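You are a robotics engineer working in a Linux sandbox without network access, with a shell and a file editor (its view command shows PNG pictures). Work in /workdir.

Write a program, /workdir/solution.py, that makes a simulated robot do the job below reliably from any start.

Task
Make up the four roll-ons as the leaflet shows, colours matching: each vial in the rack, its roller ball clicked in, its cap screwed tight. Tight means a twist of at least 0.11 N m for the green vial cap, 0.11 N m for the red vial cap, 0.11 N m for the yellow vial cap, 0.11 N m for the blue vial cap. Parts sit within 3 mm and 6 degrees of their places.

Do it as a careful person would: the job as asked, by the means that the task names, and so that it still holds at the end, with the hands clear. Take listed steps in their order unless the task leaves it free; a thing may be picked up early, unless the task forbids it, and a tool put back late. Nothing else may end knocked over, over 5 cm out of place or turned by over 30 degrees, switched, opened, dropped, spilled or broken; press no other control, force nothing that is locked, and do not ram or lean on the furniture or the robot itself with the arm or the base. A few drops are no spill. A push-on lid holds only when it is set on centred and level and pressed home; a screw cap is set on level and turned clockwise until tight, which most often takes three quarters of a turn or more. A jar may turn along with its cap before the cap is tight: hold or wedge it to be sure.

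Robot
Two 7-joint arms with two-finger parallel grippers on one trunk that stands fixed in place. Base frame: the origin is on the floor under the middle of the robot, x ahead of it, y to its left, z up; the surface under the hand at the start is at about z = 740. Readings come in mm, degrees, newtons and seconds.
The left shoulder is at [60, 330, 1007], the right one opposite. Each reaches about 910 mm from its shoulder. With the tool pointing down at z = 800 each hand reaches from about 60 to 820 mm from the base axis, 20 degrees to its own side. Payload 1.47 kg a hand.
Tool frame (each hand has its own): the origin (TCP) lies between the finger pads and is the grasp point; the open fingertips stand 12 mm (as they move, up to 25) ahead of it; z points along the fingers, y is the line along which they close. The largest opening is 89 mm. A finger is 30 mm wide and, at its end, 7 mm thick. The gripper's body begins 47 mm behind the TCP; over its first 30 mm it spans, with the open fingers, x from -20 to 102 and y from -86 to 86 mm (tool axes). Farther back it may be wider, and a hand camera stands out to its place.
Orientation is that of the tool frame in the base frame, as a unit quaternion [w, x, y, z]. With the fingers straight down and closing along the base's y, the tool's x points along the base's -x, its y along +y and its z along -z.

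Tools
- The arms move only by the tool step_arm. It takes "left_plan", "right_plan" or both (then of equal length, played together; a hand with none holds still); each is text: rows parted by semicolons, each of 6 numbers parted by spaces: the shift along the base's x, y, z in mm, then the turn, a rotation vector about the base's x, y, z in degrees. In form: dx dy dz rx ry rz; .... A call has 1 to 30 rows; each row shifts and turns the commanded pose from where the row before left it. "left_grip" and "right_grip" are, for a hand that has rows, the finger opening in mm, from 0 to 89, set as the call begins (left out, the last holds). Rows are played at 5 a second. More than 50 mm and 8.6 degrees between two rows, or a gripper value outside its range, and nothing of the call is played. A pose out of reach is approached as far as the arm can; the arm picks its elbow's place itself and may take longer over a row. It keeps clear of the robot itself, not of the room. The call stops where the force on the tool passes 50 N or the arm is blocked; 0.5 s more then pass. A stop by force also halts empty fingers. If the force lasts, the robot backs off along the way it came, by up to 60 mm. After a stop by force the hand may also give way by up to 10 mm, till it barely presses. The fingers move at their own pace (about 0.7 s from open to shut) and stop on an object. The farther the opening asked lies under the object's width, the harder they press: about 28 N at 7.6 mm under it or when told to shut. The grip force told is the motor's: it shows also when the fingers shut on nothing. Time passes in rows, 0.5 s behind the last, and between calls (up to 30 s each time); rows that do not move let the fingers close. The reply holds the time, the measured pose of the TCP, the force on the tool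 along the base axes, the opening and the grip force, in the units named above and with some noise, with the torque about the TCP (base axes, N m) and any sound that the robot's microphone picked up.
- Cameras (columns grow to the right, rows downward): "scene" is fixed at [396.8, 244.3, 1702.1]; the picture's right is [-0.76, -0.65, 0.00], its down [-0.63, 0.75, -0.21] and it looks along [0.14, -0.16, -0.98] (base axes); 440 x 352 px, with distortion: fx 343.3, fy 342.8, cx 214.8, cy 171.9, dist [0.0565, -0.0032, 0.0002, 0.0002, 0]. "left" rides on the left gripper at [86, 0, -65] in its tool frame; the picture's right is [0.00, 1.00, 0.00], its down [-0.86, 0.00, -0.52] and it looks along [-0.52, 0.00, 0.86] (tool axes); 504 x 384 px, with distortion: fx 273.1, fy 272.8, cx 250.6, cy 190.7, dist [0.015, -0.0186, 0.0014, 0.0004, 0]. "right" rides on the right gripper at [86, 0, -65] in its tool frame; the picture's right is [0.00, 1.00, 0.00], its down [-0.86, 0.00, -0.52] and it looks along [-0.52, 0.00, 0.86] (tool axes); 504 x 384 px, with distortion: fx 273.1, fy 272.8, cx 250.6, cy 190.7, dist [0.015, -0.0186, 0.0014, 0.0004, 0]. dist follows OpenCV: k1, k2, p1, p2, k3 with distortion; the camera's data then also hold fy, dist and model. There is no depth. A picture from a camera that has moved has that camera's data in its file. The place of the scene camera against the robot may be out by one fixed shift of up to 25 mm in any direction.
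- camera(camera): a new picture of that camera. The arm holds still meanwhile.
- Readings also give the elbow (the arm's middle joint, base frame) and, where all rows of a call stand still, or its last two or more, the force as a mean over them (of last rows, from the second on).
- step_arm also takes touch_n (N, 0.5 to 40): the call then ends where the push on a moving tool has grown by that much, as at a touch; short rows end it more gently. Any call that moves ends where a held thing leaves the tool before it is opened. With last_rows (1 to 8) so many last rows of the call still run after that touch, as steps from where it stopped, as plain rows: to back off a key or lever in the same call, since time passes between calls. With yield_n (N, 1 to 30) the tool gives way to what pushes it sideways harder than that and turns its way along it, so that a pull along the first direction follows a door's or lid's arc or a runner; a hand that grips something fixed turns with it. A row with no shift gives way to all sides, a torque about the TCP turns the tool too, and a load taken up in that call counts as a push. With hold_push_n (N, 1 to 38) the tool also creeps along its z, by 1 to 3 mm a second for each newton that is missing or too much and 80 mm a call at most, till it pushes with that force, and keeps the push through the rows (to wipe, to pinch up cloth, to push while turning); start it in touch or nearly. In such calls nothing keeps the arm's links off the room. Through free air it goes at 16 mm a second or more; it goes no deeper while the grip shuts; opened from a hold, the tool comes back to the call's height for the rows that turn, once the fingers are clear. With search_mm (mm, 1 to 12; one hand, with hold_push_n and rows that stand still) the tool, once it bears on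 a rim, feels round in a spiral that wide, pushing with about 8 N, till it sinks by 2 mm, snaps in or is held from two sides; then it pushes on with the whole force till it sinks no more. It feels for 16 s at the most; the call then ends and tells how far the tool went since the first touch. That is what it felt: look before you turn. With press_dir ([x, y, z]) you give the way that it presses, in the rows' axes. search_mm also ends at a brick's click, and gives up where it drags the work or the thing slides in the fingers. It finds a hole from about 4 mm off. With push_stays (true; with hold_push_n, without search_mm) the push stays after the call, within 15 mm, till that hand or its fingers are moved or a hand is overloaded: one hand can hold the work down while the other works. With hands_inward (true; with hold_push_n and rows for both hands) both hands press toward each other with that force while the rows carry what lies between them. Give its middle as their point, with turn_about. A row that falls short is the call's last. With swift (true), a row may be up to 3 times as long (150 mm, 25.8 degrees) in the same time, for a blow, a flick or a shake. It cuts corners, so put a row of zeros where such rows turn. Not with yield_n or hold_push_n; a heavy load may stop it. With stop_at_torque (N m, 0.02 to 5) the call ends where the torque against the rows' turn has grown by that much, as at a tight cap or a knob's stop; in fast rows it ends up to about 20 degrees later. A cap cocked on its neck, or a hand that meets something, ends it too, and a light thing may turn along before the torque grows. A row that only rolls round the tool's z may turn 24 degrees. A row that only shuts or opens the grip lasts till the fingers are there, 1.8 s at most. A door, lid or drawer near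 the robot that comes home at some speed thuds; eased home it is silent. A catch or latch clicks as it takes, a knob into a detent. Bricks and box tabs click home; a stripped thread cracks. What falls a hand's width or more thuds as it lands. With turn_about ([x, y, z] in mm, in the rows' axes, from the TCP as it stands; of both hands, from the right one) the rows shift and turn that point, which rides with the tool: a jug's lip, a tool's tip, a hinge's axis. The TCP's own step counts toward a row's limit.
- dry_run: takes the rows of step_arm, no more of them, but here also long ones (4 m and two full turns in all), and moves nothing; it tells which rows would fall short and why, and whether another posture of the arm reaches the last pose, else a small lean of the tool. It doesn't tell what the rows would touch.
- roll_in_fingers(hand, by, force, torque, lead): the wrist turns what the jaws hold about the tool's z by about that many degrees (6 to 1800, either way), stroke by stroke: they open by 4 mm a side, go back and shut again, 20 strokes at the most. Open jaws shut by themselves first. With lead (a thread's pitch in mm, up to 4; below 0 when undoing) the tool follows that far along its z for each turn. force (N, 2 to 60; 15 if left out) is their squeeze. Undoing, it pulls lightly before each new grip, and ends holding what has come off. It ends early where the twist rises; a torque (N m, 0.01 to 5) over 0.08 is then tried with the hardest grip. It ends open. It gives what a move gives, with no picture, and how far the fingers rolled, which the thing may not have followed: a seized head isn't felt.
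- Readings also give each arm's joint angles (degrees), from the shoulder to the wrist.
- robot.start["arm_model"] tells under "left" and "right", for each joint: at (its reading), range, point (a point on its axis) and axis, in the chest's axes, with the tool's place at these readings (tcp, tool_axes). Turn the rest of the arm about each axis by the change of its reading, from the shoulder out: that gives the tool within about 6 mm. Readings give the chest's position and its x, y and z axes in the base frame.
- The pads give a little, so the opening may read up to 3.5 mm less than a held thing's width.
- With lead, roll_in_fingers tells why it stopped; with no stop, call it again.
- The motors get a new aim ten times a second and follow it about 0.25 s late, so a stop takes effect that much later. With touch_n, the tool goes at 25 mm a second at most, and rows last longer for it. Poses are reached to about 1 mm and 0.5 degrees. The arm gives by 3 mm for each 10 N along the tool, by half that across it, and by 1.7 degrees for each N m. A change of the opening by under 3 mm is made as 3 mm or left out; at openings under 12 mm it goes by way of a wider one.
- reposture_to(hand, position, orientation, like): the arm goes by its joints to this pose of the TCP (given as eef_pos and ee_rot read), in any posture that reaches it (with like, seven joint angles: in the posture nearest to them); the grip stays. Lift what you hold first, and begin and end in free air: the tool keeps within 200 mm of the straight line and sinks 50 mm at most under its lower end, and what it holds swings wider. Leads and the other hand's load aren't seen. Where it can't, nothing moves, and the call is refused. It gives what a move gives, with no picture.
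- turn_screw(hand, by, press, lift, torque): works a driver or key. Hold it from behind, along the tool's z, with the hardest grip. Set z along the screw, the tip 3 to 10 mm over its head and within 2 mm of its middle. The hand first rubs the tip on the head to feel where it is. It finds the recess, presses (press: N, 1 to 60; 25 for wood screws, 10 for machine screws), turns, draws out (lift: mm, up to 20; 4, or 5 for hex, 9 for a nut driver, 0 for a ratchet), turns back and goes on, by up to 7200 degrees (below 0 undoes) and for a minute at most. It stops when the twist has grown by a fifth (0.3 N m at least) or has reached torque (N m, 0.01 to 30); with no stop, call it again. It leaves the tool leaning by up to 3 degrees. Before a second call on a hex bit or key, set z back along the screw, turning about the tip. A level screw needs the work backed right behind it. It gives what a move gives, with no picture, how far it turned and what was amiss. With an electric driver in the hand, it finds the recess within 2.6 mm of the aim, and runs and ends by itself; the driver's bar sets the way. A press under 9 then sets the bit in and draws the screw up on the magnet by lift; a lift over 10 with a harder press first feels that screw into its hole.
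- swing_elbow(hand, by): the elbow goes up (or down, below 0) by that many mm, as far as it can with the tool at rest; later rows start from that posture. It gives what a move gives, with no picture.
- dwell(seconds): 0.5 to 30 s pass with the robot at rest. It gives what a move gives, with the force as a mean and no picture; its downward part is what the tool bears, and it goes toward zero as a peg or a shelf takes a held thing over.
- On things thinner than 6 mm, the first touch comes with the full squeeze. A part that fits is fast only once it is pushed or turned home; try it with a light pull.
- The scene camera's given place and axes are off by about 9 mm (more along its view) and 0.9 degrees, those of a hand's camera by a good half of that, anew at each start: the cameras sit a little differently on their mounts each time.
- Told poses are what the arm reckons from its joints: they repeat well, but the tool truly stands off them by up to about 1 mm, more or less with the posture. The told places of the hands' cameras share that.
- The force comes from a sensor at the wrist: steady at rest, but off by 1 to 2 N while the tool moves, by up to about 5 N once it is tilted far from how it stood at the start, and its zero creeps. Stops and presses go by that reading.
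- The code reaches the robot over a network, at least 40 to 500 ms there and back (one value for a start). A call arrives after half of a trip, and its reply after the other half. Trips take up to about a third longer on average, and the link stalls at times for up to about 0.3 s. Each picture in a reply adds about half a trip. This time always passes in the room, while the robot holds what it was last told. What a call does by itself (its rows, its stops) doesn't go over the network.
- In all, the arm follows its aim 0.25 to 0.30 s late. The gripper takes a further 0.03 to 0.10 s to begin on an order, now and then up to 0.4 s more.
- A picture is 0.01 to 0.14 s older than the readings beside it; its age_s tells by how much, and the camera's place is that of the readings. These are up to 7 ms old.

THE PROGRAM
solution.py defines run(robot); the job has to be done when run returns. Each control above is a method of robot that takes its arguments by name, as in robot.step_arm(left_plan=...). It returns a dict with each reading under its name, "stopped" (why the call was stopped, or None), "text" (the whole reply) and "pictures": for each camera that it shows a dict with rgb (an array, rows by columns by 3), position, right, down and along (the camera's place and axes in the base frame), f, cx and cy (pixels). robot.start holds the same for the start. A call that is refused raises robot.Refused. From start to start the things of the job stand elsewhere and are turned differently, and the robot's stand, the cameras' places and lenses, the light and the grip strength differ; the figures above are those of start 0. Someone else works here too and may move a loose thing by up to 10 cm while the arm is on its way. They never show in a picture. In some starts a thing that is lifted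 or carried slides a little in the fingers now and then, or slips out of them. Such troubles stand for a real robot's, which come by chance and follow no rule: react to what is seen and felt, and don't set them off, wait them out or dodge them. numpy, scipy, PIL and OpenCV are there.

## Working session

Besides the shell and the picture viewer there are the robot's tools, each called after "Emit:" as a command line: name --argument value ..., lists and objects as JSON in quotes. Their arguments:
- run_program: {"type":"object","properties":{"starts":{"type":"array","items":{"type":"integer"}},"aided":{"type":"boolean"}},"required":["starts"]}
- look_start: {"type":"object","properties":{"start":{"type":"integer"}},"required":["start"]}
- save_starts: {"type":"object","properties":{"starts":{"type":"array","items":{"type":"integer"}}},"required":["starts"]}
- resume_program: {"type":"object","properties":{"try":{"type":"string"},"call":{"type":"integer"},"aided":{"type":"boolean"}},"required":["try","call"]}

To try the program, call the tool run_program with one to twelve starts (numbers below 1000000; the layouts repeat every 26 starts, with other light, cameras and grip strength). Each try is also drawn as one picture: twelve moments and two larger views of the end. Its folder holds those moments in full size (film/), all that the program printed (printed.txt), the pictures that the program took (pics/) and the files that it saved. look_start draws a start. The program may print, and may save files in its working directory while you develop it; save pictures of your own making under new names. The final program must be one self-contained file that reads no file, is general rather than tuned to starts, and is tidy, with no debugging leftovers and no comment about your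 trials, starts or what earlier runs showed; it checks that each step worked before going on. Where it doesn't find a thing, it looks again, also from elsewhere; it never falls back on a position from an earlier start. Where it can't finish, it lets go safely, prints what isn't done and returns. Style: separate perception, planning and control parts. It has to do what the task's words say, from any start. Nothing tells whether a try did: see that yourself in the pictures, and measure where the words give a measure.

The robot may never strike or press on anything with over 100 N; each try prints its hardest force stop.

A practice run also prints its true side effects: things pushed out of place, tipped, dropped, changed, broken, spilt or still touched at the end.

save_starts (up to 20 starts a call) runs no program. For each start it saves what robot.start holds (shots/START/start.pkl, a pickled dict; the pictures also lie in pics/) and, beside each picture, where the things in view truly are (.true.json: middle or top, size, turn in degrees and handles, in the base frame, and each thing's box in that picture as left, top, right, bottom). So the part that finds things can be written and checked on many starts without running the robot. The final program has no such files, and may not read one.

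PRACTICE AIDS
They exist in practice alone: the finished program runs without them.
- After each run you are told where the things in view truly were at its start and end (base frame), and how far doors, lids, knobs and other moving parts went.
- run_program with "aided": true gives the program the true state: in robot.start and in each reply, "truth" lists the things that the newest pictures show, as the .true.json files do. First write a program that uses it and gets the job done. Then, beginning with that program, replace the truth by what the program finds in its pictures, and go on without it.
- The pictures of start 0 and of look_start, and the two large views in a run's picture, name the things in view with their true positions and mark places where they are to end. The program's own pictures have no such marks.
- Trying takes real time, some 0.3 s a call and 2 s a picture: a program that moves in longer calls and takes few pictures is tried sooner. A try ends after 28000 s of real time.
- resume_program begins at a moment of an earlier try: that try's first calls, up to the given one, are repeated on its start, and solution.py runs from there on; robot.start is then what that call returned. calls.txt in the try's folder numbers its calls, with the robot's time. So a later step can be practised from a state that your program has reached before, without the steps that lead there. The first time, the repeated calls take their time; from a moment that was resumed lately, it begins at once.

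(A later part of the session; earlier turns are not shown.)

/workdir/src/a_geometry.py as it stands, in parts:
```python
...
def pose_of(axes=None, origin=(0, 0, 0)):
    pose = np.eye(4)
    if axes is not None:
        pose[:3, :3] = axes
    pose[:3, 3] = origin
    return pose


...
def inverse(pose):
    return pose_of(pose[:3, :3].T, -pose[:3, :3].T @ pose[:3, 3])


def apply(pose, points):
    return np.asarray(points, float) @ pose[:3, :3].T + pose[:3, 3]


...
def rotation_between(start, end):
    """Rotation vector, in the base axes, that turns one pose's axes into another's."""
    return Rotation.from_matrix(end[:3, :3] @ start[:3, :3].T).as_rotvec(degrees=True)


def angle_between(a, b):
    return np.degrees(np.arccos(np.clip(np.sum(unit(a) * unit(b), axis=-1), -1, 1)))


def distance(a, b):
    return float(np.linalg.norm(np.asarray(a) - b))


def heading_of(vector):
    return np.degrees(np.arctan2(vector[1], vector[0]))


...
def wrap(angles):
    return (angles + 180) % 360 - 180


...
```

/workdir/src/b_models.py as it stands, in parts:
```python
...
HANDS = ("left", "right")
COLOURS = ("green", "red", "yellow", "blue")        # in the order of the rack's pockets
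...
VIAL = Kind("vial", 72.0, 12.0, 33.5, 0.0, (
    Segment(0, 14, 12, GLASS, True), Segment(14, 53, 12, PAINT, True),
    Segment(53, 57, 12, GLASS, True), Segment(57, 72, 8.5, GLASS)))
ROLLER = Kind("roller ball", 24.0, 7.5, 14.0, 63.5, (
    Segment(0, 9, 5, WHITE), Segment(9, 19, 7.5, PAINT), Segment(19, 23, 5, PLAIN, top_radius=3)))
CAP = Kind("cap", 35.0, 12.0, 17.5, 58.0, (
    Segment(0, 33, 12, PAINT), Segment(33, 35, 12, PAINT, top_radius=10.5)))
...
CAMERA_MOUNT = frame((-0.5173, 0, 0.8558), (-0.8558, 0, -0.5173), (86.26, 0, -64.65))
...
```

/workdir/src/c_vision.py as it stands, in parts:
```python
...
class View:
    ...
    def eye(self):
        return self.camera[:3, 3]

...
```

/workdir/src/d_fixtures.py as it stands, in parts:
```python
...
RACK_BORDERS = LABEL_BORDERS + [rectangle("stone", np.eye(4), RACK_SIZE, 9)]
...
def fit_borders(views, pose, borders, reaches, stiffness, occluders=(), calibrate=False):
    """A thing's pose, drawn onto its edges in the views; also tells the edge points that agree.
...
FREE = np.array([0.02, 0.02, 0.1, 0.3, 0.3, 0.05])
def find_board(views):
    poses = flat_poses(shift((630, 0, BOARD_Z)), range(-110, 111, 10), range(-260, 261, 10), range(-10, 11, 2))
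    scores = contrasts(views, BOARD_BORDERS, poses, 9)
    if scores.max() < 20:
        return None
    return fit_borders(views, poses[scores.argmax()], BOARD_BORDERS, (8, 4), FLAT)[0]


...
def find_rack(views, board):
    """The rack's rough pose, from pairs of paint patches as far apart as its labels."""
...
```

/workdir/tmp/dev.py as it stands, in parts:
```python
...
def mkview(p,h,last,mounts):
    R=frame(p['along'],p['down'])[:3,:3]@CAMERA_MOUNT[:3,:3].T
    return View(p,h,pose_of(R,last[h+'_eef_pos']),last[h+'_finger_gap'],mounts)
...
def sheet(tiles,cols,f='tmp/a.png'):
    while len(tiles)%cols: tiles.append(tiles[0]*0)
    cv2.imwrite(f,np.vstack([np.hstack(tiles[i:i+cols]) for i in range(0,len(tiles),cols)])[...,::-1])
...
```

Emit:
run_program --starts '[14,15,16,17,18,19,20,21,22,23,24,25]' --aided true

```text
start 14: the program ran to its end; ended at 115 s after 77 calls; force stops 0; side effects: none; picture: runs/017_start14/film.png
truly, at the start (base frame, mm): vial rack middle [479.0, 105.0, 763.0], turned -84.0 degrees; rosemary oil vial middle [798.0, 215.0, 752.0], turned -173.0 degrees; hibiscus oil vial middle [568.0, 130.0, 784.0], turned -102.0 degrees; argan oil vial middle [568.0, 200.0, 784.0], turned -70.0 degrees; mint oil vial middle [654.0, -65.0, 784.0], turned -66.0 degrees; green roller ball middle [649.0, -190.0, 755.0], turned -141.0 degrees; green vial cap middle [687.0, 83.0, 760.0], turned 158.0 degrees; red roller ball middle [729.0, 133.0, 755.0], turned -90.0 degrees; red vial cap middle [526.0, -265.0, 760.0], turned 121.0 degrees; yellow roller ball middle [668.0, -229.0, 755.0], turned -148.0 degrees; yellow vial cap middle [503.0, -166.0, 760.0], turned -177.0 degrees; blue roller ball middle [605.0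, 49.0, 755.0], turned -141.0 degrees; blue vial cap middle [688.0, -286.0, 760.0], turned 157.0 degrees; roll-on kit board middle [618.0, -40.0, 749.0], turned -90.0 degrees
truly, at the end (base frame, mm): vial rack middle [479.0, 105.0, 763.0], turned -84.0 degrees; rosemary oil vial middle [798.0, 215.0, 752.0], turned -173.0 degrees; hibiscus oil vial middle [568.0, 130.0, 784.0], turned -102.0 degrees; mint oil vial middle [654.0, -65.0, 784.0], turned -66.0 degrees; green roller ball middle [649.0, -190.0, 755.0], turned -141.0 degrees; green vial cap middle [687.0, 83.0, 760.0], turned 158.0 degrees; red roller ball middle [729.0, 133.0, 755.0], turned -90.0 degrees; red vial cap middle [526.0, -265.0, 760.0], turned 121.0 degrees; yellow roller ball middle [668.0, -229.0, 755.0], turned -148.0 degrees; yellow vial cap middle [503.0, -166.0, 760.0], turned -177.0 degrees; blue roller ball middle [605.0, 49.0, 755.0], turned -141.0 degrees; blue vial cap middle [688.0, -286.0, 760.0], turned 157.0 degrees; roll-on kit board middle [618.0, -40.0, 749.0], turned -90.0 degrees; roll-on leaflet middle [866.0, -68.0, 873.0], turned -89.0 degrees
real 104 s, of it in calls 99

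start 15: the program ran to its end; ended at 139 s after 75 calls; force stops 0; side effects: none; picture: runs/017_start15/film.png
truly, at the start (base frame, mm): vial rack middle [534.0, -74.0, 765.0], turned 114.0 degrees; rosemary oil vial middle [601.0, 156.0, 784.0], turned -151.0 degrees; hibiscus oil vial middle [452.0, 101.0, 776.0], turned -137.0 degrees; argan oil vial middle [505.0, 149.0, 784.0], turned 17.0 degrees; mint oil vial middle [649.0, -129.0, 784.0], turned 95.0 degrees; green roller ball middle [680.0, 95.0, 755.0], turned 163.0 degrees; green vial cap middle [763.0, -298.0, 752.0], turned 1.0 degrees; red roller ball middle [721.0, 68.0, 755.0], turned -129.0 degrees; red vial cap middle [518.0, -349.0, 760.0], turned 77.0 degrees; yellow roller ball middle [609.0, 101.0, 755.0], turned -77.0 degrees; yellow vial cap middle [481.0, -221.0, 757.0], turned 144.0 degrees; blue roller ball middle [760.0, 80.0, 747.0], turned -96.0 degrees; blue vial cap middle [641.0, -406.0, 752.0], turned -27.0 degrees; roll-on kit board middle [618.0, -90.0, 749.0], turned -90.0 degrees
truly, at the end (base frame, mm): vial rack middle [534.0, -74.0, 765.0], turned 114.0 degrees; rosemary oil vial middle [601.0, 156.0, 784.0], turned -151.0 degrees; hibiscus oil vial middle [452.0, 101.0, 776.0], turned -137.0 degrees; argan oil vial middle [505.0, 149.0, 784.0], turned 17.0 degrees; mint oil vial middle [649.0, -129.0, 784.0], turned 95.0 degrees; green roller ball middle [680.0, 95.0, 755.0], turned 163.0 degrees; green vial cap middle [763.0, -298.0, 752.0], turned 1.0 degrees; red roller ball middle [721.0, 68.0, 755.0], turned -129.0 degrees; red vial cap middle [518.0, -349.0, 760.0], turned 77.0 degrees; yellow roller ball middle [609.0, 101.0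, 755.0], turned -77.0 degrees; yellow vial cap middle [481.0, -221.0, 757.0], turned 144.0 degrees; blue roller ball middle [760.0, 80.0, 747.0], turned -96.0 degrees; blue vial cap middle [641.0, -406.0, 752.0], turned -27.0 degrees; roll-on kit board middle [618.0, -90.0, 749.0], turned -90.0 degrees; roll-on leaflet middle [873.0, -90.0, 873.0], turned -90.0 degrees
real 114 s, of it in calls 110

start 16: the program ran to its end; ended at 105 s after 77 calls; force stops 0; side effects: none; picture: runs/017_start16/film.png
truly, at the start (base frame, mm): vial rack middle [520.0, -37.0, 764.0], turned 172.0 degrees; rosemary oil vial middle [650.0, 179.0, 784.0], turned 104.0 degrees; hibiscus oil vial middle [487.0, 83.0, 784.0], turned 31.0 degrees; argan oil vial middle [506.0, 164.0, 784.0], turned 108.0 degrees; mint oil vial middle [656.0, -90.0, 784.0], turned 0.0 degrees; green roller ball middle [679.0, 26.0, 755.0], turned -75.0 degrees; green vial cap middle [723.0, -270.0, 759.0], turned 112.0 degrees; red roller ball middle [650.0, -252.0, 755.0], turned -53.0 degrees; red vial cap middle [494.0, -292.0, 760.0], turned -160.0 degrees; yellow roller ball middle [684.0, -225.0, 755.0], turned -69.0 degrees; yellow vial cap middle [443.0, -228.0, 752.0], turned 122.0 degrees; blue roller ball middle [637.0, -155.0, 755.0], turned 66.0 degrees; blue vial cap middle [692.0, -343.0, 760.0], turned 133.0 degrees; roll-on kit board middle [607.0, -93.0, 749.0], turned -91.0 degrees
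truly, at the end (base frame, mm): vial rack middle [520.0, -37.0, 764.0], turned 172.0 degrees; rosemary oil vial middle [650.0, 179.0, 784.0], turned 104.0 degrees; hibiscus oil vial middle [487.0, 83.0, 784.0], turned 31.0 degrees; argan oil vial middle [506.0, 164.0, 784.0], turned 108.0 degrees; mint oil vial middle [656.0, -90.0, 784.0], turned 0.0 degrees; green roller ball middle [679.0, 26.0, 755.0], turned -75.0 degrees; green vial cap middle [723.0, -270.0, 759.0], turned 112.0 degrees; red roller ball middle [650.0, -252.0, 755.0], turned -53.0 degrees; red vial cap middle [494.0, -292.0, 760.0], turned -160.0 degrees; yellow roller ball middle [684.0, -225.0, 755.0], turned -69.0 degrees; yellow vial cap middle [443.0, -228.0, 752.0], turned 122.0 degrees; blue roller ball middle [637.0, -155.0, 755.0], turned 66.0 degrees; blue vial cap middle [692.0, -343.0, 760.0], turned 133.0 degrees; roll-on kit board middle [607.0, -93.0, 749.0], turned -91.0 degrees; roll-on leaflet middle [873.0, -115.0, 873.0], turned -89.0 degrees
real 99 s, of it in calls 94

start 17: the program ran to its end; ended at 141 s after 81 calls; force stops 0; side effects: none; picture: runs/017_start17/film.png
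truly, at the start (base frame, mm): vial rack middle [538.0, 75.0, 765.0], turned -103.0 degrees; rosemary oil vial middle [599.0, 393.0, 752.0], turned 84.0 degrees; hibiscus oil vial middle [502.0, 269.0, 784.0], turned -120.0 degrees; argan oil vial middle [548.0, 286.0, 784.0], turned -126.0 degrees; mint oil vial middle [679.0, 206.0, 784.0], turned 12.0 degrees; green roller ball middle [724.0, 222.0, 755.0], turned -77.0 degrees; green vial cap middle [725.0, -89.0, 760.0], turned 104.0 degrees; red roller ball middle [737.0, 116.0, 755.0], turned -171.0 degrees; red vial cap middle [561.0, -157.0, 760.0], turned -166.0 degrees; yellow roller ball middle [643.0, 48.0, 755.0], turned 160.0 degrees; yellow vial cap middle [588.0, -107.0, 760.0], turned 98.0 degrees; blue roller ball middle [732.0, 160.0, 755.0], turned 178.0 degrees; blue vial cap middle [728.0, -170.0, 760.0], turned -139.0 degrees; roll-on kit board middle [618.0, 60.0, 749.0], turned -90.0 degrees
truly, at the end (base frame, mm): vial rack middle [538.0, 75.0, 765.0], turned -103.0 degrees; rosemary oil vial middle [599.0, 393.0, 752.0], turned 84.0 degrees; hibiscus oil vial middle [502.0, 269.0, 784.0], turned -120.0 degrees; argan oil vial middle [548.0, 286.0, 784.0], turned -126.0 degrees; mint oil vial middle [679.0, 206.0, 784.0], turned 12.0 degrees; green roller ball middle [724.0, 222.0, 755.0], turned -77.0 degrees; green vial cap middle [725.0, -89.0, 760.0], turned 104.0 degrees; red roller ball middle [737.0, 116.0, 755.0], turned -171.0 degrees; red vial cap middle [561.0, -157.0, 760.0], turned -166.0 degrees; yellow roller ball middle [643.0, 48.0, 755.0], turned 160.0 degrees; yellow vial cap middle [588.0, -107.0, 760.0], turned 98.0 degrees; blue roller ball middle [732.0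, 160.0, 755.0], turned 178.0 degrees; blue vial cap middle [728.0, -170.0, 760.0], turned -139.0 degrees; roll-on kit board middle [618.0, 60.0, 749.0], turned -90.0 degrees; roll-on leaflet middle [872.0, 66.0, 873.0], turned -88.0 degrees
real 121 s, of it in calls 117

start 18: the program ran to its end; ended at 132 s after 77 calls; force stops 0; side effects: none; picture: runs/017_start18/film.png
truly, at the start (base frame, mm): vial rack middle [622.0, 18.0, 765.0], turned -89.0 degrees; rosemary oil vial middle [637.0, 180.0, 784.0], turned -33.0 degrees; hibiscus oil vial middle [530.0, 224.0, 784.0], turned -131.0 degrees; argan oil vial middle [606.0, 258.0, 784.0], turned -69.0 degrees; mint oil vial middle [778.0, 157.0, 784.0], turned -113.0 degrees; green roller ball middle [774.0, -99.0, 755.0], turned 88.0 degrees; green vial cap middle [708.0, -24.0, 760.0], turned 93.0 degrees; red roller ball middle [747.0, -195.0, 755.0], turned 171.0 degrees; red vial cap middle [555.0, -188.0, 760.0], turned 46.0 degrees; yellow roller ball middle [664.0, -151.0, 755.0], turned -117.0 degrees; yellow vial cap middle [508.0, -153.0, 752.0], turned 50.0 degrees; blue roller ball middle [766.0, -38.0, 755.0], turned -152.0 degrees; blue vial cap middle [636.0, -249.0, 760.0], turned 105.0 degrees; roll-on kit board middle [662.0, 20.0, 749.0], turned -89.0 degrees
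truly, at the end (base frame, mm): vial rack middle [622.0, 18.0, 765.0], turned -89.0 degrees; rosemary oil vial middle [637.0, 180.0, 784.0], turned -33.0 degrees; argan oil vial middle [606.0, 258.0, 784.0], turned -69.0 degrees; mint oil vial middle [778.0, 157.0, 784.0], turned -113.0 degrees; green roller ball middle [774.0, -99.0, 755.0], turned 88.0 degrees; green vial cap middle [708.0, -24.0, 760.0], turned 93.0 degrees; red roller ball middle [747.0, -195.0, 755.0], turned 171.0 degrees; red vial cap middle [555.0, -188.0, 760.0], turned 46.0 degrees; yellow roller ball middle [664.0, -151.0, 755.0], turned -117.0 degrees; yellow vial cap middle [508.0, -153.0, 752.0], turned 50.0 degrees; blue roller ball middle [766.0, -38.0, 755.0], turned -152.0 degrees; blue vial cap middle [636.0, -249.0, 760.0], turned 105.0 degrees; roll-on leaflet middle [924.0, 36.0, 873.0], turned -91.0 degrees; roll-on kit board middle [662.0, 20.0, 749.0], turned -89.0 degrees
real 115 s, of it in calls 110

start 19: the program ran to its end; ended at 109 s after 75 calls; force stops 0; side effects: none; picture: runs/017_start19/film.png
truly, at the start (base frame, mm): vial rack middle [616.0, -22.0, 765.0], turned -91.0 degrees; rosemary oil vial middle [771.0, 197.0, 784.0], turned -2.0 degrees; hibiscus oil vial middle [543.0, 156.0, 784.0], turned 10.0 degrees; argan oil vial middle [543.0, 216.0, 784.0], turned 153.0 degrees; mint oil vial middle [776.0, 140.0, 784.0], turned -53.0 degrees; green roller ball middle [721.0, 167.0, 755.0], turned 150.0 degrees; green vial cap middle [691.0, 19.0, 760.0], turned 160.0 degrees; red roller ball middle [675.0, -230.0, 755.0], turned -116.0 degrees; red vial cap middle [567.0, -230.0, 760.0], turned 116.0 degrees; yellow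 roller ball middle [676.0, -163.0, 755.0], turned 91.0 degrees; yellow vial cap middle [554.0, -183.0, 760.0], turned 76.0 degrees; blue roller ball middle [781.0, -49.0, 755.0], turned -113.0 degrees; blue vial cap middle [705.0, -374.0, 752.0], turned 28.0 degrees; roll-on kit board middle [656.0, -22.0, 749.0], turned -91.0 degrees
truly, at the end (base frame, mm): vial rack middle [616.0, -22.0, 765.0], turned -91.0 degrees; rosemary oil vial middle [771.0, 197.0, 784.0], turned -2.0 degrees; mint oil vial middle [776.0, 140.0, 784.0], turned -53.0 degrees; green roller ball middle [721.0, 167.0, 755.0], turned 150.0 degrees; green vial cap middle [691.0, 19.0, 760.0], turned 160.0 degrees; red roller ball middle [675.0, -230.0, 755.0], turned -116.0 degrees; red vial cap middle [567.0, -230.0, 760.0], turned 116.0 degrees; yellow roller ball middle [676.0, -163.0, 755.0], turned 91.0 degrees; yellow vial cap middle [554.0, -183.0, 760.0], turned 76.0 degrees; blue roller ball middle [781.0, -49.0, 755.0], turned -113.0 degrees; blue vial cap middle [705.0, -374.0, 752.0], turned 28.0 degrees; roll-on kit board middle [656.0, -22.0, 749.0], turned -91.0 degrees; roll-on leaflet middle [913.0, -3.0, 873.0], turned -89.0 degrees
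real 99 s, of it in calls 94

start 20: the program ran to its end; ended at 116 s after 82 calls; force stops 0; side effects: none; picture: runs/017_start20/film.png
truly, at the start (base frame, mm): vial rack middle [578.0, 60.0, 765.0], turned -90.0 degrees; rosemary oil vial middle [796.0, 301.0, 752.0], turned 4.0 degrees; hibiscus oil vial middle [551.0, 240.0, 784.0], turned 1.0 degrees; argan oil vial middle [568.0, 300.0, 784.0], turned -70.0 degrees; mint oil vial middle [672.0, 275.0, 784.0], turned -59.0 degrees; green roller ball middle [626.0, 267.0, 755.0], turned 157.0 degrees; green vial cap middle [651.0, 28.0, 760.0], turned 163.0 degrees; red roller ball middle [732.0, 255.0, 755.0], turned 169.0 degrees; red vial cap middle [498.0, -201.0, 760.0], turned 19.0 degrees; yellow roller ball middle [683.0, -69.0, 755.0], turned 158.0 degrees; yellow vial cap middle [540.0, -113.0, 760.0], turned 116.0 degrees; blue roller ball middle [665.0, -37.0, 755.0], turned -117.0 degrees; blue vial cap middle [653.0, -260.0, 752.0], turned -41.0 degrees
truly, at the end (base frame, mm): vial rack middle [578.0, 60.0, 765.0], turned -90.0 degrees; rosemary oil vial middle [796.0, 301.0, 752.0], turned 4.0 degrees; hibiscus oil vial middle [551.0, 240.0, 784.0], turned 1.0 degrees; argan oil vial middle [568.0, 300.0, 784.0], turned -70.0 degrees; mint oil vial middle [672.0, 275.0, 784.0], turned -59.0 degrees; green roller ball middle [626.0, 267.0, 755.0], turned 157.0 degrees; green vial cap middle [651.0, 28.0, 760.0], turned 163.0 degrees; red roller ball middle [732.0, 255.0, 755.0], turned 169.0 degrees; red vial cap middle [498.0, -201.0, 760.0], turned 19.0 degrees; yellow roller ball middle [683.0, -69.0, 755.0], turned 158.0 degrees; yellow vial cap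 middle [540.0, -113.0, 760.0], turned 116.0 degrees; blue roller ball middle [665.0, -37.0, 755.0], turned -117.0 degrees; blue vial cap middle [653.0, -260.0, 752.0], turned -41.0 degrees; roll-on kit board middle [618.0, 60.0, 749.0], turned -90.0 degrees; roll-on leaflet middle [862.0, 29.0, 873.0], turned -89.0 degrees
real 108 s, of it in calls 103

start 21: the program ran to its end; ended at 107 s after 76 calls; force stops 0; side effects: none; picture: runs/017_start21/film.png
truly, at the start (base frame, mm): vial rack middle [539.0, -73.0, 763.0], turned -127.0 degrees; rosemary oil vial middle [635.0, 241.0, 784.0], turned 21.0 degrees; hibiscus oil vial middle [511.0, 210.0, 776.0], turned -106.0 degrees; argan oil vial middle [520.0, 264.0, 776.0], turned -45.0 degrees; mint oil vial middle [753.0, 147.0, 784.0], turned -86.0 degrees; green roller ball middle [673.0, 208.0, 755.0], turned -47.0 degrees; green vial cap middle [716.0, -105.0, 760.0], turned 47.0 degrees; red roller ball middle [661.0, -87.0, 755.0], turned 140.0 degrees; red vial cap middle [518.0, -234.0, 752.0], turned 94.0 degrees; yellow roller ball middle [757.0, 188.0, 755.0], turned -102.0 degrees; yellow vial cap middle [542.0, 147.0, 759.0], turned 81.0 degrees; blue roller ball middle [685.0, 143.0, 755.0], turned -135.0 degrees; blue vial cap middle [638.0, -318.0, 752.0], turned -16.0 degrees; roll-on kit board middle [665.0, 16.0, 749.0], turned -90.0 degrees; folded yellow t-shirt middle [842.0, 798.0, 899.0], turned -89.0 degrees; folded yellow t-shirt middle [851.0, 802.0, 878.0], turned -91.0 degrees
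truly, at the end (base frame, mm): vial rack middle [539.0, -73.0, 763.0], turned -127.0 degrees; rosemary oil vial middle [635.0, 241.0, 784.0], turned 21.0 degrees; hibiscus oil vial middle [511.0, 210.0, 776.0], turned -106.0 degrees; argan oil vial middle [520.0, 264.0, 776.0], turned -45.0 degrees; mint oil vial middle [753.0, 147.0, 784.0], turned -86.0 degrees; green roller ball middle [673.0, 208.0, 755.0], turned -47.0 degrees; green vial cap middle [716.0, -105.0, 760.0], turned 47.0 degrees; red roller ball middle [661.0, -87.0, 755.0], turned 140.0 degrees; red vial cap middle [518.0, -234.0, 752.0], turned 94.0 degrees; yellow roller ball middle [757.0, 188.0, 755.0], turned -102.0 degrees; yellow vial cap middle [542.0, 147.0, 759.0], turned 81.0 degrees; blue roller ball middle [685.0, 143.0, 755.0], turned -135.0 degrees; blue vial cap middle [638.0, -318.0, 752.0], turned -16.0 degrees; roll-on kit board middle [665.0, 16.0, 749.0], turned -90.0 degrees; roll-on leaflet middle [924.0, 11.0, 873.0], turned -88.0 degrees
real 101 s, of it in calls 96

start 22: the program ran to its end; ended at 131 s after 80 calls; force stops 0; side effects: none; picture: runs/017_start22/film.png
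truly, at the start (base frame, mm): vial rack middle [543.0, -80.0, 764.0], turned 5.0 degrees; rosemary oil vial middle [727.0, 291.0, 776.0], turned 6.0 degrees; hibiscus oil vial middle [569.0, 123.0, 784.0], turned -102.0 degrees; argan oil vial middle [527.0, 185.0, 784.0], turned 100.0 degrees; mint oil vial middle [692.0, 105.0, 784.0], turned 31.0 degrees; green roller ball middle [746.0, -125.0, 755.0], turned -145.0 degrees; green vial cap middle [710.0, -238.0, 760.0], turned 65.0 degrees; red roller ball middle [743.0, 80.0, 755.0], turned -64.0 degrees; red vial cap middle [513.0, -257.0, 760.0], turned 11.0 degrees; yellow roller ball middle [767.0, 115.0, 747.0], turned 11.0 degrees; yellow vial cap middle [515.0, 80.0, 760.0], turned 9.0 degrees; blue roller ball middle [647.0, 161.0, 755.0], turned -119.0 degrees; blue vial cap middle [714.0, -367.0, 752.0], turned -139.0 degrees; roll-on kit board middle [620.0, -47.0, 749.0], turned -90.0 degrees
truly, at the end (base frame, mm): vial rack middle [543.0, -80.0, 764.0], turned 5.0 degrees; rosemary oil vial middle [727.0, 291.0, 776.0], turned 6.0 degrees; hibiscus oil vial middle [569.0, 123.0, 784.0], turned -102.0 degrees; argan oil vial middle [527.0, 185.0, 784.0], turned 100.0 degrees; mint oil vial middle [692.0, 105.0, 784.0], turned 31.0 degrees; green roller ball middle [746.0, -125.0, 755.0], turned -145.0 degrees; green vial cap middle [710.0, -238.0, 760.0], turned 65.0 degrees; red roller ball middle [743.0, 80.0, 755.0], turned -64.0 degrees; red vial cap middle [513.0, -257.0, 760.0], turned 11.0 degrees; yellow roller ball middle [767.0, 115.0, 747.0], turned 11.0 degrees; yellow vial cap middle [515.0, 80.0, 760.0], turned 9.0 degrees; blue roller ball middle [647.0, 161.0, 755.0],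 turned -119.0 degrees; blue vial cap middle [714.0, -367.0, 752.0], turned -139.0 degrees; roll-on kit board middle [620.0, -47.0, 749.0], turned -90.0 degrees; roll-on leaflet middle [873.0, -40.0, 873.0], turned -90.0 degrees
real 117 s, of it in calls 112

start 23: the program ran to its end; ended at 117 s after 81 calls; force stops 0; side effects: none; picture: runs/017_start23/film.png
truly, at the start (base frame, mm): vial rack middle [526.0, 18.0, 764.0], turned -151.0 degrees; rosemary oil vial middle [712.0, 330.0, 784.0], turned -24.0 degrees; hibiscus oil vial middle [570.0, 260.0, 784.0], turned -106.0 degrees; argan oil vial middle [432.0, 317.0, 752.0], turned -84.0 degrees; mint oil vial middle [719.0, 234.0, 784.0], turned 117.0 degrees; green roller ball middle [729.0, 56.0, 755.0], turned 11.0 degrees; green vial cap middle [681.0, -31.0, 760.0], turned -27.0 degrees; red roller ball middle [713.0, 186.0, 755.0], turned -34.0 degrees; red vial cap middle [448.0, -151.0, 752.0], turned 4.0 degrees; yellow roller ball middle [741.0, -97.0, 755.0], turned -90.0 degrees; yellow vial cap middle [544.0, -112.0, 760.0], turned 28.0 degrees; blue roller ball middle [676.0, 178.0, 755.0], turned -61.0 degrees; blue vial cap middle [623.0, -195.0, 760.0], turned 57.0 degrees
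truly, at the end (base frame, mm): vial rack middle [526.0, 18.0, 764.0], turned -151.0 degrees; rosemary oil vial middle [712.0, 330.0, 784.0], turned -24.0 degrees; hibiscus oil vial middle [570.0, 260.0, 784.0], turned -106.0 degrees; argan oil vial middle [432.0, 317.0, 752.0], turned -84.0 degrees; mint oil vial middle [719.0, 234.0, 784.0], turned 117.0 degrees; green roller ball middle [729.0, 56.0, 755.0], turned 11.0 degrees; green vial cap middle [681.0, -31.0, 760.0], turned -27.0 degrees; red roller ball middle [713.0, 186.0, 755.0], turned -34.0 degrees; red vial cap middle [448.0, -151.0, 752.0], turned 4.0 degrees; yellow roller ball middle [741.0, -97.0, 755.0], turned -90.0 degrees; yellow vial cap middle [544.0, -112.0, 760.0], turned 28.0 degrees; blue roller ball middle [676.0, 178.0, 755.0], turned -61.0 degrees; blue vial cap middle [623.0, -195.0, 760.0], turned 57.0 degrees; roll-on kit board middle [621.0, 47.0, 749.0], turned -89.0 degrees; roll-on leaflet middle [876.0, 117.0, 873.0], turned -91.0 degrees
real 110 s, of it in calls 104

start 24: the program ran to its end; ended at 107 s after 74 calls; force stops 0; side effects: none; picture: runs/017_start24/film.png
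truly, at the start (base frame, mm): vial rack middle [566.0, 61.0, 765.0], turned -90.0 degrees; rosemary oil vial middle [587.0, 268.0, 784.0], turned -148.0 degrees; hibiscus oil vial middle [449.0, 256.0, 776.0], turned -37.0 degrees; argan oil vial middle [525.0, 313.0, 784.0], turned -178.0 degrees; mint oil vial middle [724.0, 208.0, 784.0], turned -90.0 degrees; green roller ball middle [655.0, 154.0, 755.0], turned 154.0 degrees; green vial cap middle [724.0, -139.0, 760.0], turned 121.0 degrees; red roller ball middle [729.0, 274.0, 755.0], turned 53.0 degrees; red vial cap middle [506.0, -201.0, 760.0], turned -35.0 degrees; yellow roller ball middle [651.0, -67.0, 755.0], turned -157.0 degrees; yellow vial cap middle [481.0, -89.0, 760.0], turned 102.0 degrees; blue roller ball middle [628.0, -31.0, 755.0], turned -153.0 degrees; blue vial cap middle [618.0, -273.0, 752.0], turned 50.0 degrees; roll-on kit board middle [606.0, 60.0, 749.0], turned -90.0 degrees
truly, at the end (base frame, mm): vial rack middle [566.0, 61.0, 765.0], turned -90.0 degrees; rosemary oil vial middle [587.0, 268.0, 784.0], turned -148.0 degrees; hibiscus oil vial middle [449.0, 256.0, 776.0], turned -37.0 degrees; argan oil vial middle [525.0, 313.0, 784.0], turned -178.0 degrees; mint oil vial middle [724.0, 208.0, 784.0], turned -90.0 degrees; green roller ball middle [655.0, 154.0, 755.0], turned 154.0 degrees; green vial cap middle [724.0, -139.0, 760.0], turned 121.0 degrees; red roller ball middle [729.0, 274.0, 755.0], turned 53.0 degrees; red vial cap middle [506.0, -201.0, 760.0], turned -35.0 degrees; yellow vial cap middle [481.0, -89.0, 760.0], turned 102.0 degrees; blue roller ball middle [628.0, -31.0, 755.0], turned -153.0 degrees; blue vial cap middle [618.0, -273.0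, 752.0], turned 50.0 degrees; roll-on kit board middle [606.0, 60.0, 749.0], turned -90.0 degrees; roll-on leaflet middle [877.0, 33.0, 873.0], turned -89.0 degrees
real 103 s, of it in calls 98

start 25: the program ran to its end; ended at 119 s after 78 calls; force stops 0; side effects: none; picture: runs/017_start25/film.png
truly, at the start (base frame, mm): vial rack middle [584.0, -128.0, 765.0], turned 58.0 degrees; rosemary oil vial middle [859.0, 93.0, 752.0], turned -114.0 degrees; hibiscus oil vial middle [555.0, 81.0, 784.0], turned 0.0 degrees; argan oil vial middle [618.0, 100.0, 784.0], turned -70.0 degrees; mint oil vial middle [660.0, 19.0, 784.0], turned -87.0 degrees; green roller ball middle [710.0, -116.0, 755.0], turned -127.0 degrees; green vial cap middle [717.0, -264.0, 760.0], turned 168.0 degrees; red roller ball middle [714.0, -43.0, 755.0], turned 163.0 degrees; red vial cap middle [557.0, -396.0, 760.0], turned 52.0 degrees; yellow roller ball middle [680.0, -266.0, 755.0], turned 140.0 degrees; yellow vial cap middle [561.0, -276.0, 760.0], turned 134.0 degrees; blue roller ball middle [818.0, -339.0, 747.0], turned 30.0 degrees; blue vial cap middle [679.0, -396.0, 760.0], turned -126.0 degrees; folded yellow t-shirt middle [843.0, 647.0, 899.0], turned -89.0 degrees; folded yellow t-shirt middle [851.0, 652.0, 878.0], turned -91.0 degrees; linen board middle [848.0, 650.0, 864.0], turned -90.0 degrees
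truly, at the end (base frame, mm): vial rack middle [584.0, -128.0, 765.0], turned 58.0 degrees; rosemary oil vial middle [859.0, 93.0, 752.0], turned -114.0 degrees; hibiscus oil vial middle [555.0, 81.0, 784.0], turned 0.0 degrees; argan oil vial middle [618.0, 100.0, 784.0], turned -70.0 degrees; mint oil vial middle [660.0, 19.0, 784.0], turned -87.0 degrees; green roller ball middle [710.0, -116.0, 755.0], turned -127.0 degrees; green vial cap middle [717.0, -264.0, 760.0], turned 168.0 degrees; red roller ball middle [714.0, -43.0, 755.0], turned 163.0 degrees; red vial cap middle [557.0, -396.0, 760.0], turned 52.0 degrees; yellow roller ball middle [680.0, -266.0, 755.0], turned 140.0 degrees; yellow vial cap middle [561.0, -276.0, 760.0], turned 134.0 degrees; blue roller ball middle [818.0, -339.0, 747.0], turned 30.0 degrees; blue vial cap middle [679.0, -396.0, 760.0], turned -126.0 degrees; roll-on leaflet middle [923.0, -140.0, 873.0], turned -90.0 degrees; roll-on kit board middle [668.0, -140.0, 749.0], turned -90.0 degrees
real 108 s, of it in calls 104
```

```bash
cd /workdir && mkdir -p data && for s in $(seq 0 25); do ln -sf $(ls -d $PWD/runs/01[567]_start$s)/log.pkl data/$s.pkl; done
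cat >> tmp/dev.py <<'E'
OIL=dict(zip(COLOURS,['rosemary','hibiscus','argan','mint']))
def tname(kind,col): return {VIAL:OIL[col]+' oil vial',ROLLER:col+' roller ball',CAP:col+' vial cap'}[kind]
def load(s,mounts=None,f=None):
    st,log=pickle.load(open(f or f'data/{s}.pkl','rb'))
    mounts=mounts or {h:CAMERA_MOUNT for h in HANDS}
    views=[mkview(st['pictures'][h],h,st,mounts) for h in HANDS]; last=st; mark=None
    for v in views: v.mark='start'
    T={t['name']:t for t in st.get('truth',[])}
    for n,k,r in log:
        if n=='mark': mark=k['part']
        elif n=='camera':
            h=k['camera']; v=mkview(r['pictures'][h],h,last,mounts); v.mark=mark; v.truth=r.get('truth'); views.append(v)
            T.update({t['name']:t for t in r.get('truth',[])})
        elif 'refused' not in r: last=r
    return st,views,mounts,T
E
cat > tmp/t.py <<'E'
exec(open('/workdir/tmp/dev.py').read())
st,views,mounts,T=load(14)
print(T['vial rack']); print(T['red roller ball']); print(T['red vial cap']); print(T['hibiscus oil vial'])
print([(v.hand[0],v.mark) for v in views])
sheet([cv2.resize(np.uint8(v.rgb),None,fx=.62,fy=.62,interpolation=cv2.INTER_AREA) for v in views[:20]],5)
E
python3 tmp/t.py
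```

```text
{'name': 'vial rack', 'centre': [479.0, 105.0, 763.0], 'size': [210.0, 80.0, 34.0], 'yaw': -84.0, 'tilt': 8, 'foot_top_z': [739.0, 786.0]}
{'name': 'red roller ball', 'centre': [729.0, 133.0, 755.0], 'size': [15.0, 15.0, 24.0], 'yaw': -90.0, 'tilt': 90, 'foot_top_z': [748.0, 763.0]}
{'name': 'red vial cap', 'centre': [526.0, -265.0, 760.0], 'size': [24.0, 24.0, 35.0], 'yaw': 121.0, 'tilt': 90, 'foot_top_z': [748.0, 772.0]}
{'name': 'hibiscus oil vial', 'centre': [568.0, 130.0, 784.0], 'size': [24.0, 24.0, 72.0], 'yaw': -102.0, 'tilt': 0, 'foot_top_z': [748.0, 820.0]}
[('l', 'start'), ('r', 'start'), ('l', None), ('l', None), ('l', None), ('l', None), ('l', None), ('l', None), ('l', None), ('l', None), ('r', None), ('r', None), ('r', None), ('r', None), ('r', None), ('r', None), ('r', None), ('r', None), ('r', 'blue cap'), ('r', 'blue cap'), ('r', 'red cap'), ('r', 'red cap'), ('r', 'yellow roller ball'), ('r', 'yellow roller ball'), ('r', 'green roller ball'), ('r', 'green roller ball'), ('r', 'yellow cap'), ('r', 'yellow cap'), ('r', 'blue vial'), ('r', 'blue vial'), ('l', 'blue roller ball'), ('l', 'blue roller ball'), ('l', 'green cap'), ('l', 'green cap'), ('l', 'red roller ball'), ('l', 'red roller ball'), ('l', 'green vial'), ('l', 'green vial')]
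```

View /workdir/tmp/a.png

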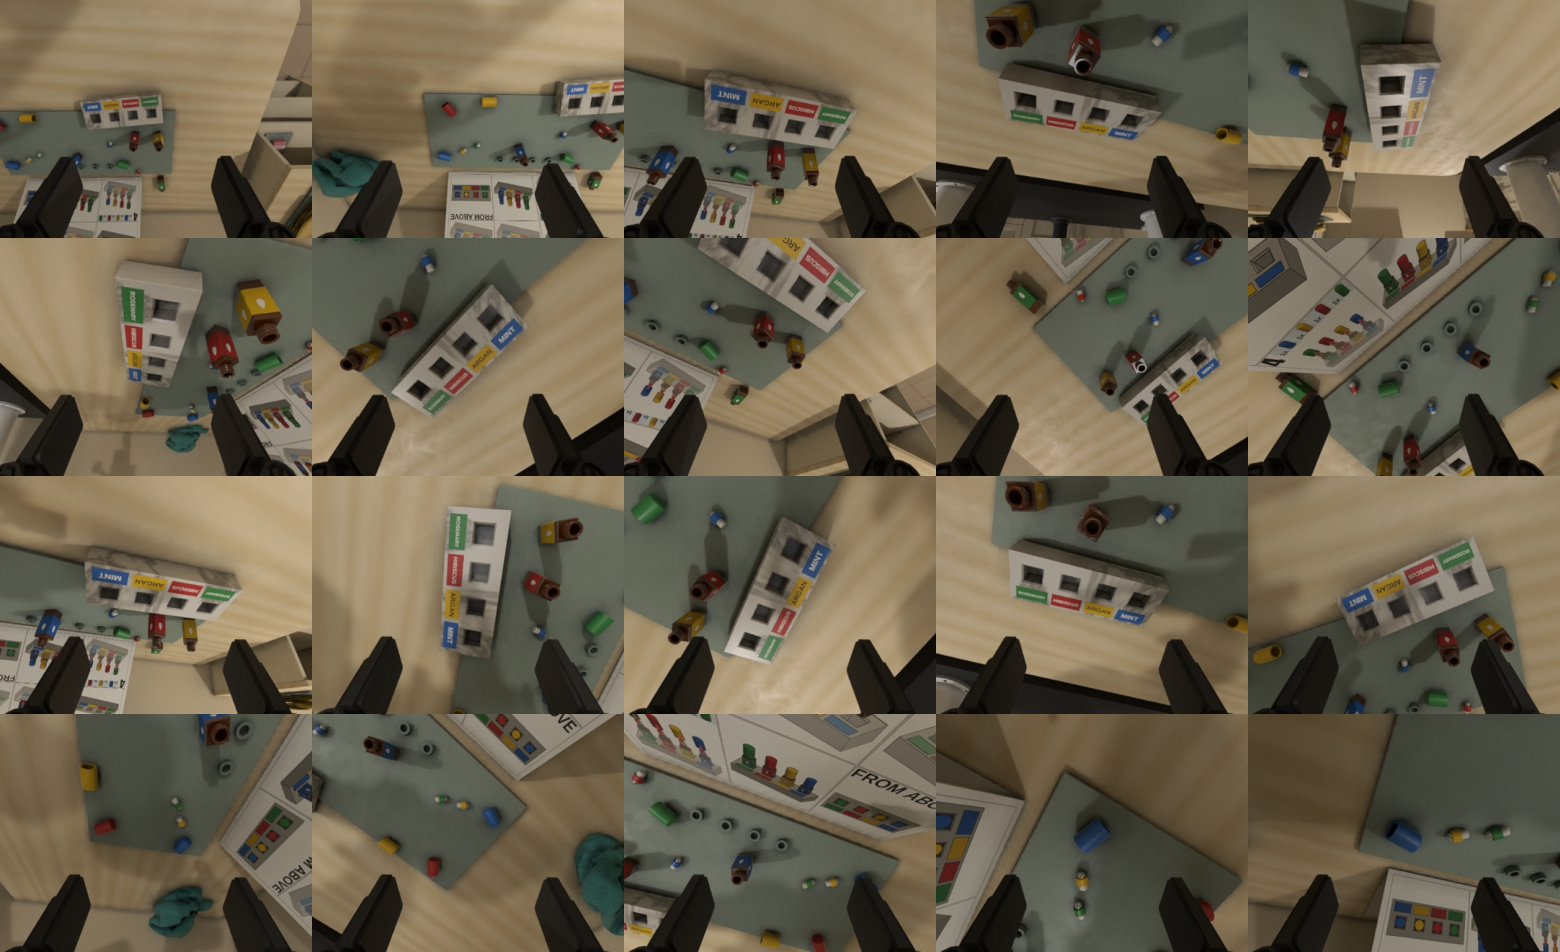

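```bash
cd /workdir && cat > tmp/t.py <<'E'
exec(open('/workdir/tmp/dev.py').read())
out={}
for s in range(26):
    st,views,mounts,T=load(s); t0=time.time()
    board=find_board(views[:2]); rack=find_rack(views[:2],board)
    cal=views[2:7]+views[10:15]
    rack,n=fit_borders(cal,rack,RACK_BORDERS,(12,8,4,2,2),FREE,calibrate=True)
    t=T['vial rack']; c=apply(rack,(0,0,-17))
    d={h:inverse(CAMERA_MOUNT)@mounts[h] for h in HANDS}
    per=[fit_borders(vs,rack,RACK_BORDERS,(2,2),FREE)[0] for vs in (cal[:5],cal[5:],cal[:2],cal[2:4],cal[5:7],cal[7:9])]
    print(s,n,c-t['centre'],'%.1f %.1f/%d'%(wrap(heading_of(rack[:3,0])-t['yaw']),angle_between(rack[:3,2],Z),t['tilt']),*[np.r_[d[h][:3,3],rotation_between(np.eye(4),d[h])] for h in HANDS],np.array([distance(p[:3,3],rack[:3,3]) for p in per]),'%.1fs'%(time.time()-t0))
    out[s]=(mounts,rack,board)
pickle.dump(out,open('tmp/cal.pkl','wb'))
E
python3 tmp/t.py
```

```text
0 1563 [-0.1 -0.2 -0.4] -0.3 1.0/1 [-1.1 -3.3 -7.8  0.6 -0.5  0. ] [-4.7 -2.9  4.6 -0.5  0.1 -0. ] [0.  0.1 0.3 0.3 0.1 0.5] 1.3s
1 1544 [-0.5  0.2  0.2] -1.2 0.9/1 [-3.  -4.8 -7.8 -0.7  0.2  0.5] [-0.9 -5.4 -5.7 -0.1  0.3  0.4] [0.1 0.2 0.3 0.3 0.5 0.3] 1.2s
2 1677 [ 0.1  0.3 -0.5] -0.1 0.1/0 [ 0.6  2.5 -4.4 -0.3  0.6  0. ] [-2.2 -2.3 -6.4 -0.4  0.1 -0.2] [0.2 0.2 0.5 0.2 0.3 0.5] 1.3s
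3 1552 [-0.1  0.2  1. ] -0.3 0.1/0 [-2.8 -8.5 -4.2 -0.1  0.   0.4] [  6.6   5.5 -12.1   0.5  -0.2   0.2] [0.4 0.5 0.5 0.7 0.4 0.7] 1.4s
4 1560 [-0.1  0.3 -0.6] -0.1 0.9/1 [ 0.5  2.4 10.7  0.  -0.1  0.3] [ 4.   4.9 -8.3  0.1 -0.5 -0. ] [0.2 0.3 0.6 0.2 0.3 0.7] 1.2s
5 1599 [-0.1 -0.5  0. ] -0.1 0.3/0 [-0.9 -8.6  6.   0.4 -0.4 -0.1] [  0.5  -2.7 -11.6   0.    0.2  -0.9] [0.2 0.2 0.2 0.2 0.2 0.4] 1.3s
6 1532 [-0.2 -0.3  0. ] 0.9 1.1/1 [ 0.7 -3.2  2.4 -0.2  0.3 -0.9] [-0.1 -6.6 -3.7  0.1  0.3 -0.4] [0.3 0.4 0.2 0.4 0.5 0.6] 1.2s
7 1663 [-0.6  0.4  0.8] -0.5 0.1/0 [ 1.8  3.4 -3.3  0.2  0.3  0.6] [-0.7 -1.   2.  -0.5  0.3  0. ] [0.4 0.2 0.5 0.2 0.2 0.2] 1.2s
8 1439 [0.1 0.2 0.1] 1.0 1.3/1 [-1.3 -0.5  5.4  0.2  0.5 -0.6] [-6.   0.7  1.3 -0.1  0.4 -1.1] [0.5 0.3 0.8 0.5 0.2 1. ] 1.3s
9 503 [ 15.    1.2 -16.1] -1.2 3.1/0 [ -8.9 -12.   12.2  -1.3   0.8   0.4] [ 19.  -14.5  25.4  -1.2  -4.1  -1.2] [0.4 1.  0.4 2.7 2.  1.7] 1.4s
10 1183 [-0.2 -0.4  0.9] 0.1 1.6/1 [ 3.8  2.9 -4.6 -0.2 -0.4 -0.7] [ 0.  -1.2  4.9 -0.4  0.3 -0.1] [0.4 0.8 1.5 0.4 0.3 1.5] 1.3s
11 1723 [-0.  -0.1  0.8] 0.4 0.2/0 [-2.3  6.9 -6.5 -0.2  0.2 -0.8] [ 0.4  4.4  0.4 -0.1  0.4 -0.3] [0.3 0.3 0.4 0.5 0.3 0.4] 1.3s
12 1341 [0.3 0.4 0.5] -0.2 0.1/0 [ 2.3  0.6  3.8 -0.3 -0.7 -0.1] [ 0.8 -2.5 -4.1 -0.7  0.3  0.3] [0.9 0.2 1.7 1.1 0.2 0.2] 1.2s
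13 1326 [-1.5  0.5  1.8] 0.6 0.9/1 [-2.9  5.6  3.1 -0.   0.9  0.3] [ 1.2  1.  -4.9  0.4  0.9 -0.1] [0.7 0.4 1.  0.4 0.6 1. ] 1.3s
14 1343 [-0.5  0.7  0.3] -0.9 7.9/8 [ 7.4  0.3 -3.5  0.3 -0.   0.6] [-0.6 -4.1  1.2 -0.1 -0.3 -0.5] [0.4 0.2 0.7 0.6 0.3 0.5] 1.3s
15 1387 [ 0.4 -0.6  2.8] -0.3 0.2/0 [  0.7  -0.  -12.9   0.3  -0.1  -0. ] [ 6.1  0.8 -5.6  0.4 -0.3  0.2] [0.5 1.4 0.8 0.5 0.9 2.2] 1.4s
16 1521 [-0.1 -0.3 -0.5] -0.3 0.8/1 [  3.   -5.4 -11.6  -0.2  -0.1  -0. ] [ 1.4  3.4 -6.4  0.4  0.2 -0.1] [0.5 0.6 0.7 0.4 0.3 0.6] 1.4s
17 1492 [-0.9  0.4  0.5] 0.1 0.2/0 [-3.  -5.3 -0.7  0.2  0.4  0.4] [ 2.7  0.2  7.4 -0.2 -0.2 -0.7] [0.3 0.2 0.2 1.1 0.3 0.3] 1.3s
18 1655 [-0.3  0.9 -0. ] 0.0 0.1/0 [-3.5 -4.4 -5.5 -0.8 -0.1  0.5] [ 4.9 -1.6  8.9  0.7 -0.1  0.3] [0.6 0.2 1.3 0.5 0.3 0.7] 1.4s
19 1598 [-0.1  0.6  0.2] -0.4 0.1/0 [-2.4 -2.3 -4.1 -0.1  0.2 -0.8] [ 2.6 -0.4  5.  -0.1 -1.3  0.1] [0.1 0.2 0.2 0.2 0.2 0.3] 1.2s
20 1733 [-0.1  0.2  0.6] 0.0 0.3/0 [1.6 1.2 6.7 0.  0.4 0.1] [-2.6  2.8  1.   0.3  0.5  0.6] [0.1 0.1 0.3 0.1 0.1 0.2] 1.2s
21 1247 [-0.1  0.4  1.9] -1.6 4.0/4 [ 3.5 -0.8  1.9 -0.8 -1.1  1.1] [  0.4   1.3 -13.    0.5  -0.2   2. ] [0.3 0.6 0.6 0.7 0.7 0.9] 1.2s
22 1527 [ 0.8 -0.1  0.1] 0.7 0.8/1 [ -4.2   1.4 -13.3  -0.6   0.3  -0.3] [ 0.9 -1.5 -3.5 -0.8  0.5 -0.5] [0.3 0.8 0.4 0.2 0.7 1. ] 1.3s
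23 1316 [-0.5  0.5  0.7] 0.2 1.1/1 [ -8.1   1.2 -13.6  -0.1   0.7  -0.8] [ 0.1 -3.3 -6.1 -0.3  0.3 -0.2] [0.4 0.6 0.5 1.  1.1 0.5] 1.3s
24 1608 [-0.3 -0.1 -0.3] -0.6 0.1/0 [ 1.2 -3.6  7.3  0.2 -0.4  0.3] [  2.8   1.  -10.7   0.   -0.6   0.4] [0.3 0.4 0.1 0.3 0.3 0.5] 1.3s
25 1525 [ 0.3  0.4 -1.3] -1.1 0.4/0 [ 6.8 -1.1  7.7 -0.  -0.8  0.8] [ 2.1  0.3  7.4  0.6 -0.4  1. ] [0.2 0.4 0.1 0.3 1.4 0.5] 1.2s
```

```bash
cd /workdir && cat > tmp/t.py <<'E'
exec(open('/workdir/tmp/dev.py').read())
np.set_printoptions(precision=2)
for s in (15,21,20):
    st,log=pickle.load(open(f'data/{s}.pkl','rb')); last=st
    for h in HANDS:
        p=st['pictures'][h]; v=mkview(p,h,st,{h:CAMERA_MOUNT}); print(s,'start',apply(inverse(v.tool),p['position']))
    n=0
    for nme,k,r in log:
        if nme=='camera':
            h=k['camera']; p=r['pictures'][h]; v=mkview(p,h,last,{h:CAMERA_MOUNT})
            P=pose_of(Rotation.from_quat(np.roll(last[h+'_ee_rot'],-1)).as_matrix(),last[h+'_eef_pos'])
            n+=1
            if n<14 and n not in (6,7,8): print(h[0],apply(inverse(v.tool),p['position']),rotation_between(P,v.tool),p.get('age_s'),np.array(goal)-P[:3,3])
        elif nme!='mark': last=r; goal=k.get('position')
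E
python3 tmp/t.py
```

```text
15 start [ 86.71  -0.52 -63.82]
15 start [ 85.97   0.41 -64.9 ]
l [ 86.93   0.72 -64.62] [-0.18  0.06 -0.11] 0.05 [0.11 0.96 0.25]
l [ 85.89  -0.02 -64.7 ] [-0.04 -0.04 -0.24] 0.025 [ 0.12  0.21 -0.14]
l [ 86.05  -0.36 -64.39] [-0.07  0.05 -0.11] 0.027 [-0.22  0.04  0.02]
l [ 86.15  -0.14 -64.81] [-0.09 -0.01 -0.05] 0.035 [ 0.47 -0.33  0.14]
l [ 86.75  -0.91 -63.69] [-0.03  0.14 -0.08] 0.036 [-0.25  0.45 -0.53]
r [ 85.5    1.46 -64.75] [ 0.1  -0.05  0.13] 0.038 [-0.46  1.14 -0.1 ]
r [ 86.31   0.18 -65.14] [ 0.05 -0.09  0.09] 0.052 [ 0.06 -0.51  0.22]
r [ 86.75  -0.08 -64.87] [-0.09  0.04 -0.05] 0.047 [-0.43 -0.28  0.33]
r [ 86.68  -0.45 -64.92] [-0.01  0.03  0.05] 0.045 [-0.22 -0.22  0.66]
r [ 85.78  -0.71 -64.45] [-0.08  0.    0.07] 0.031 [ 0.8  -0.14  0.13]
21 start [ 86.7   -0.44 -64.17]
21 start [ 85.58   0.58 -63.03]
l [ 85.36  -0.34 -63.99] [-0.1   0.06 -0.17] 0.108 [ 0.57 -0.02 -0.07]
l [ 86.06   0.59 -64.14] [-0.04  0.18  0.02] 0.096 [-0.08 -0.18 -0.45]
l [ 86.66  -0.77 -63.78] [-0.06  0.08 -0.06] 0.107 [ 0.18  0.15 -0.11]
l [ 86.9    0.02 -64.33] [-0.06  0.08 -0.09] 0.119 [ 0.2   0.01 -0.11]
l [ 86.59   0.46 -64.73] [-0.02  0.04 -0.1 ] 0.1 [-0.01 -0.18  0.75]
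r [ 85.58  -0.23 -62.42] [-0.03  0.07  0.14] 0.09 [-0.06 -1.25  0.33]
r [ 85.44  -1.08 -63.03] [-0.09  0.13  0.01] 0.108 [ 0.02 -0.17  0.06]
r [ 84.78   0.38 -63.18] [-0.1   0.13 -0.02] 0.094 [-0.41  0.46  0.06]
r [ 84.98  -0.03 -63.35] [ 0.04  0.07 -0.11] 0.106 [ 0.3  -0.57 -0.01]
r [ 85.39   0.18 -62.94] [-0.18  0.08 -0.22] 0.107 [ 0.13 -0.79  0.05]
20 start [ 86.53   0.42 -64.36]
20 start [ 85.81  -0.12 -64.78]
l [ 86.58   0.17 -64.74] [-0.05  0.04  0.11] 0.027 [-0.6  -0.05 -0.55]
l [ 85.62  -0.03 -64.81] [-0.11 -0.05 -0.01] 0.045 [ 0.2  -0.    0.36]
l [ 86.53  -0.23 -64.35] [-0.05  0.05 -0.05] 0.023 [ 0.08 -0.26  0.32]
l [ 86.28  -0.46 -64.53] [-0.01 -0.02  0.07] 0.047 [-0.24  0.36  0.24]
l [ 87.45  -0.91 -64.35] [-0.01  0.04  0.08] 0.034 [ 0.02  0.74 -0.14]
r [ 85.88  -0.09 -64.4 ] [ 0.01 -0.02  0.14] 0.022 [ 0.18 -0.19  0.05]
r [ 85.92   0.36 -64.95] [ 0.01 -0.    0.09] 0.041 [-0.37 -0.25  0.06]
r [ 86.7   -0.04 -64.97] [-0.03  0.03  0.1 ] 0.045 [ 0.05 -0.06 -0.36]
r [ 86.65   0.59 -64.88] [-0.11 -0.01  0.01] 0.045 [-0.35 -0.55 -0.25]
r [ 86.05   0.42 -64.98] [-0.02 -0.05 -0.01] 0.033 [-0.22 -0.14 -0.22]
```

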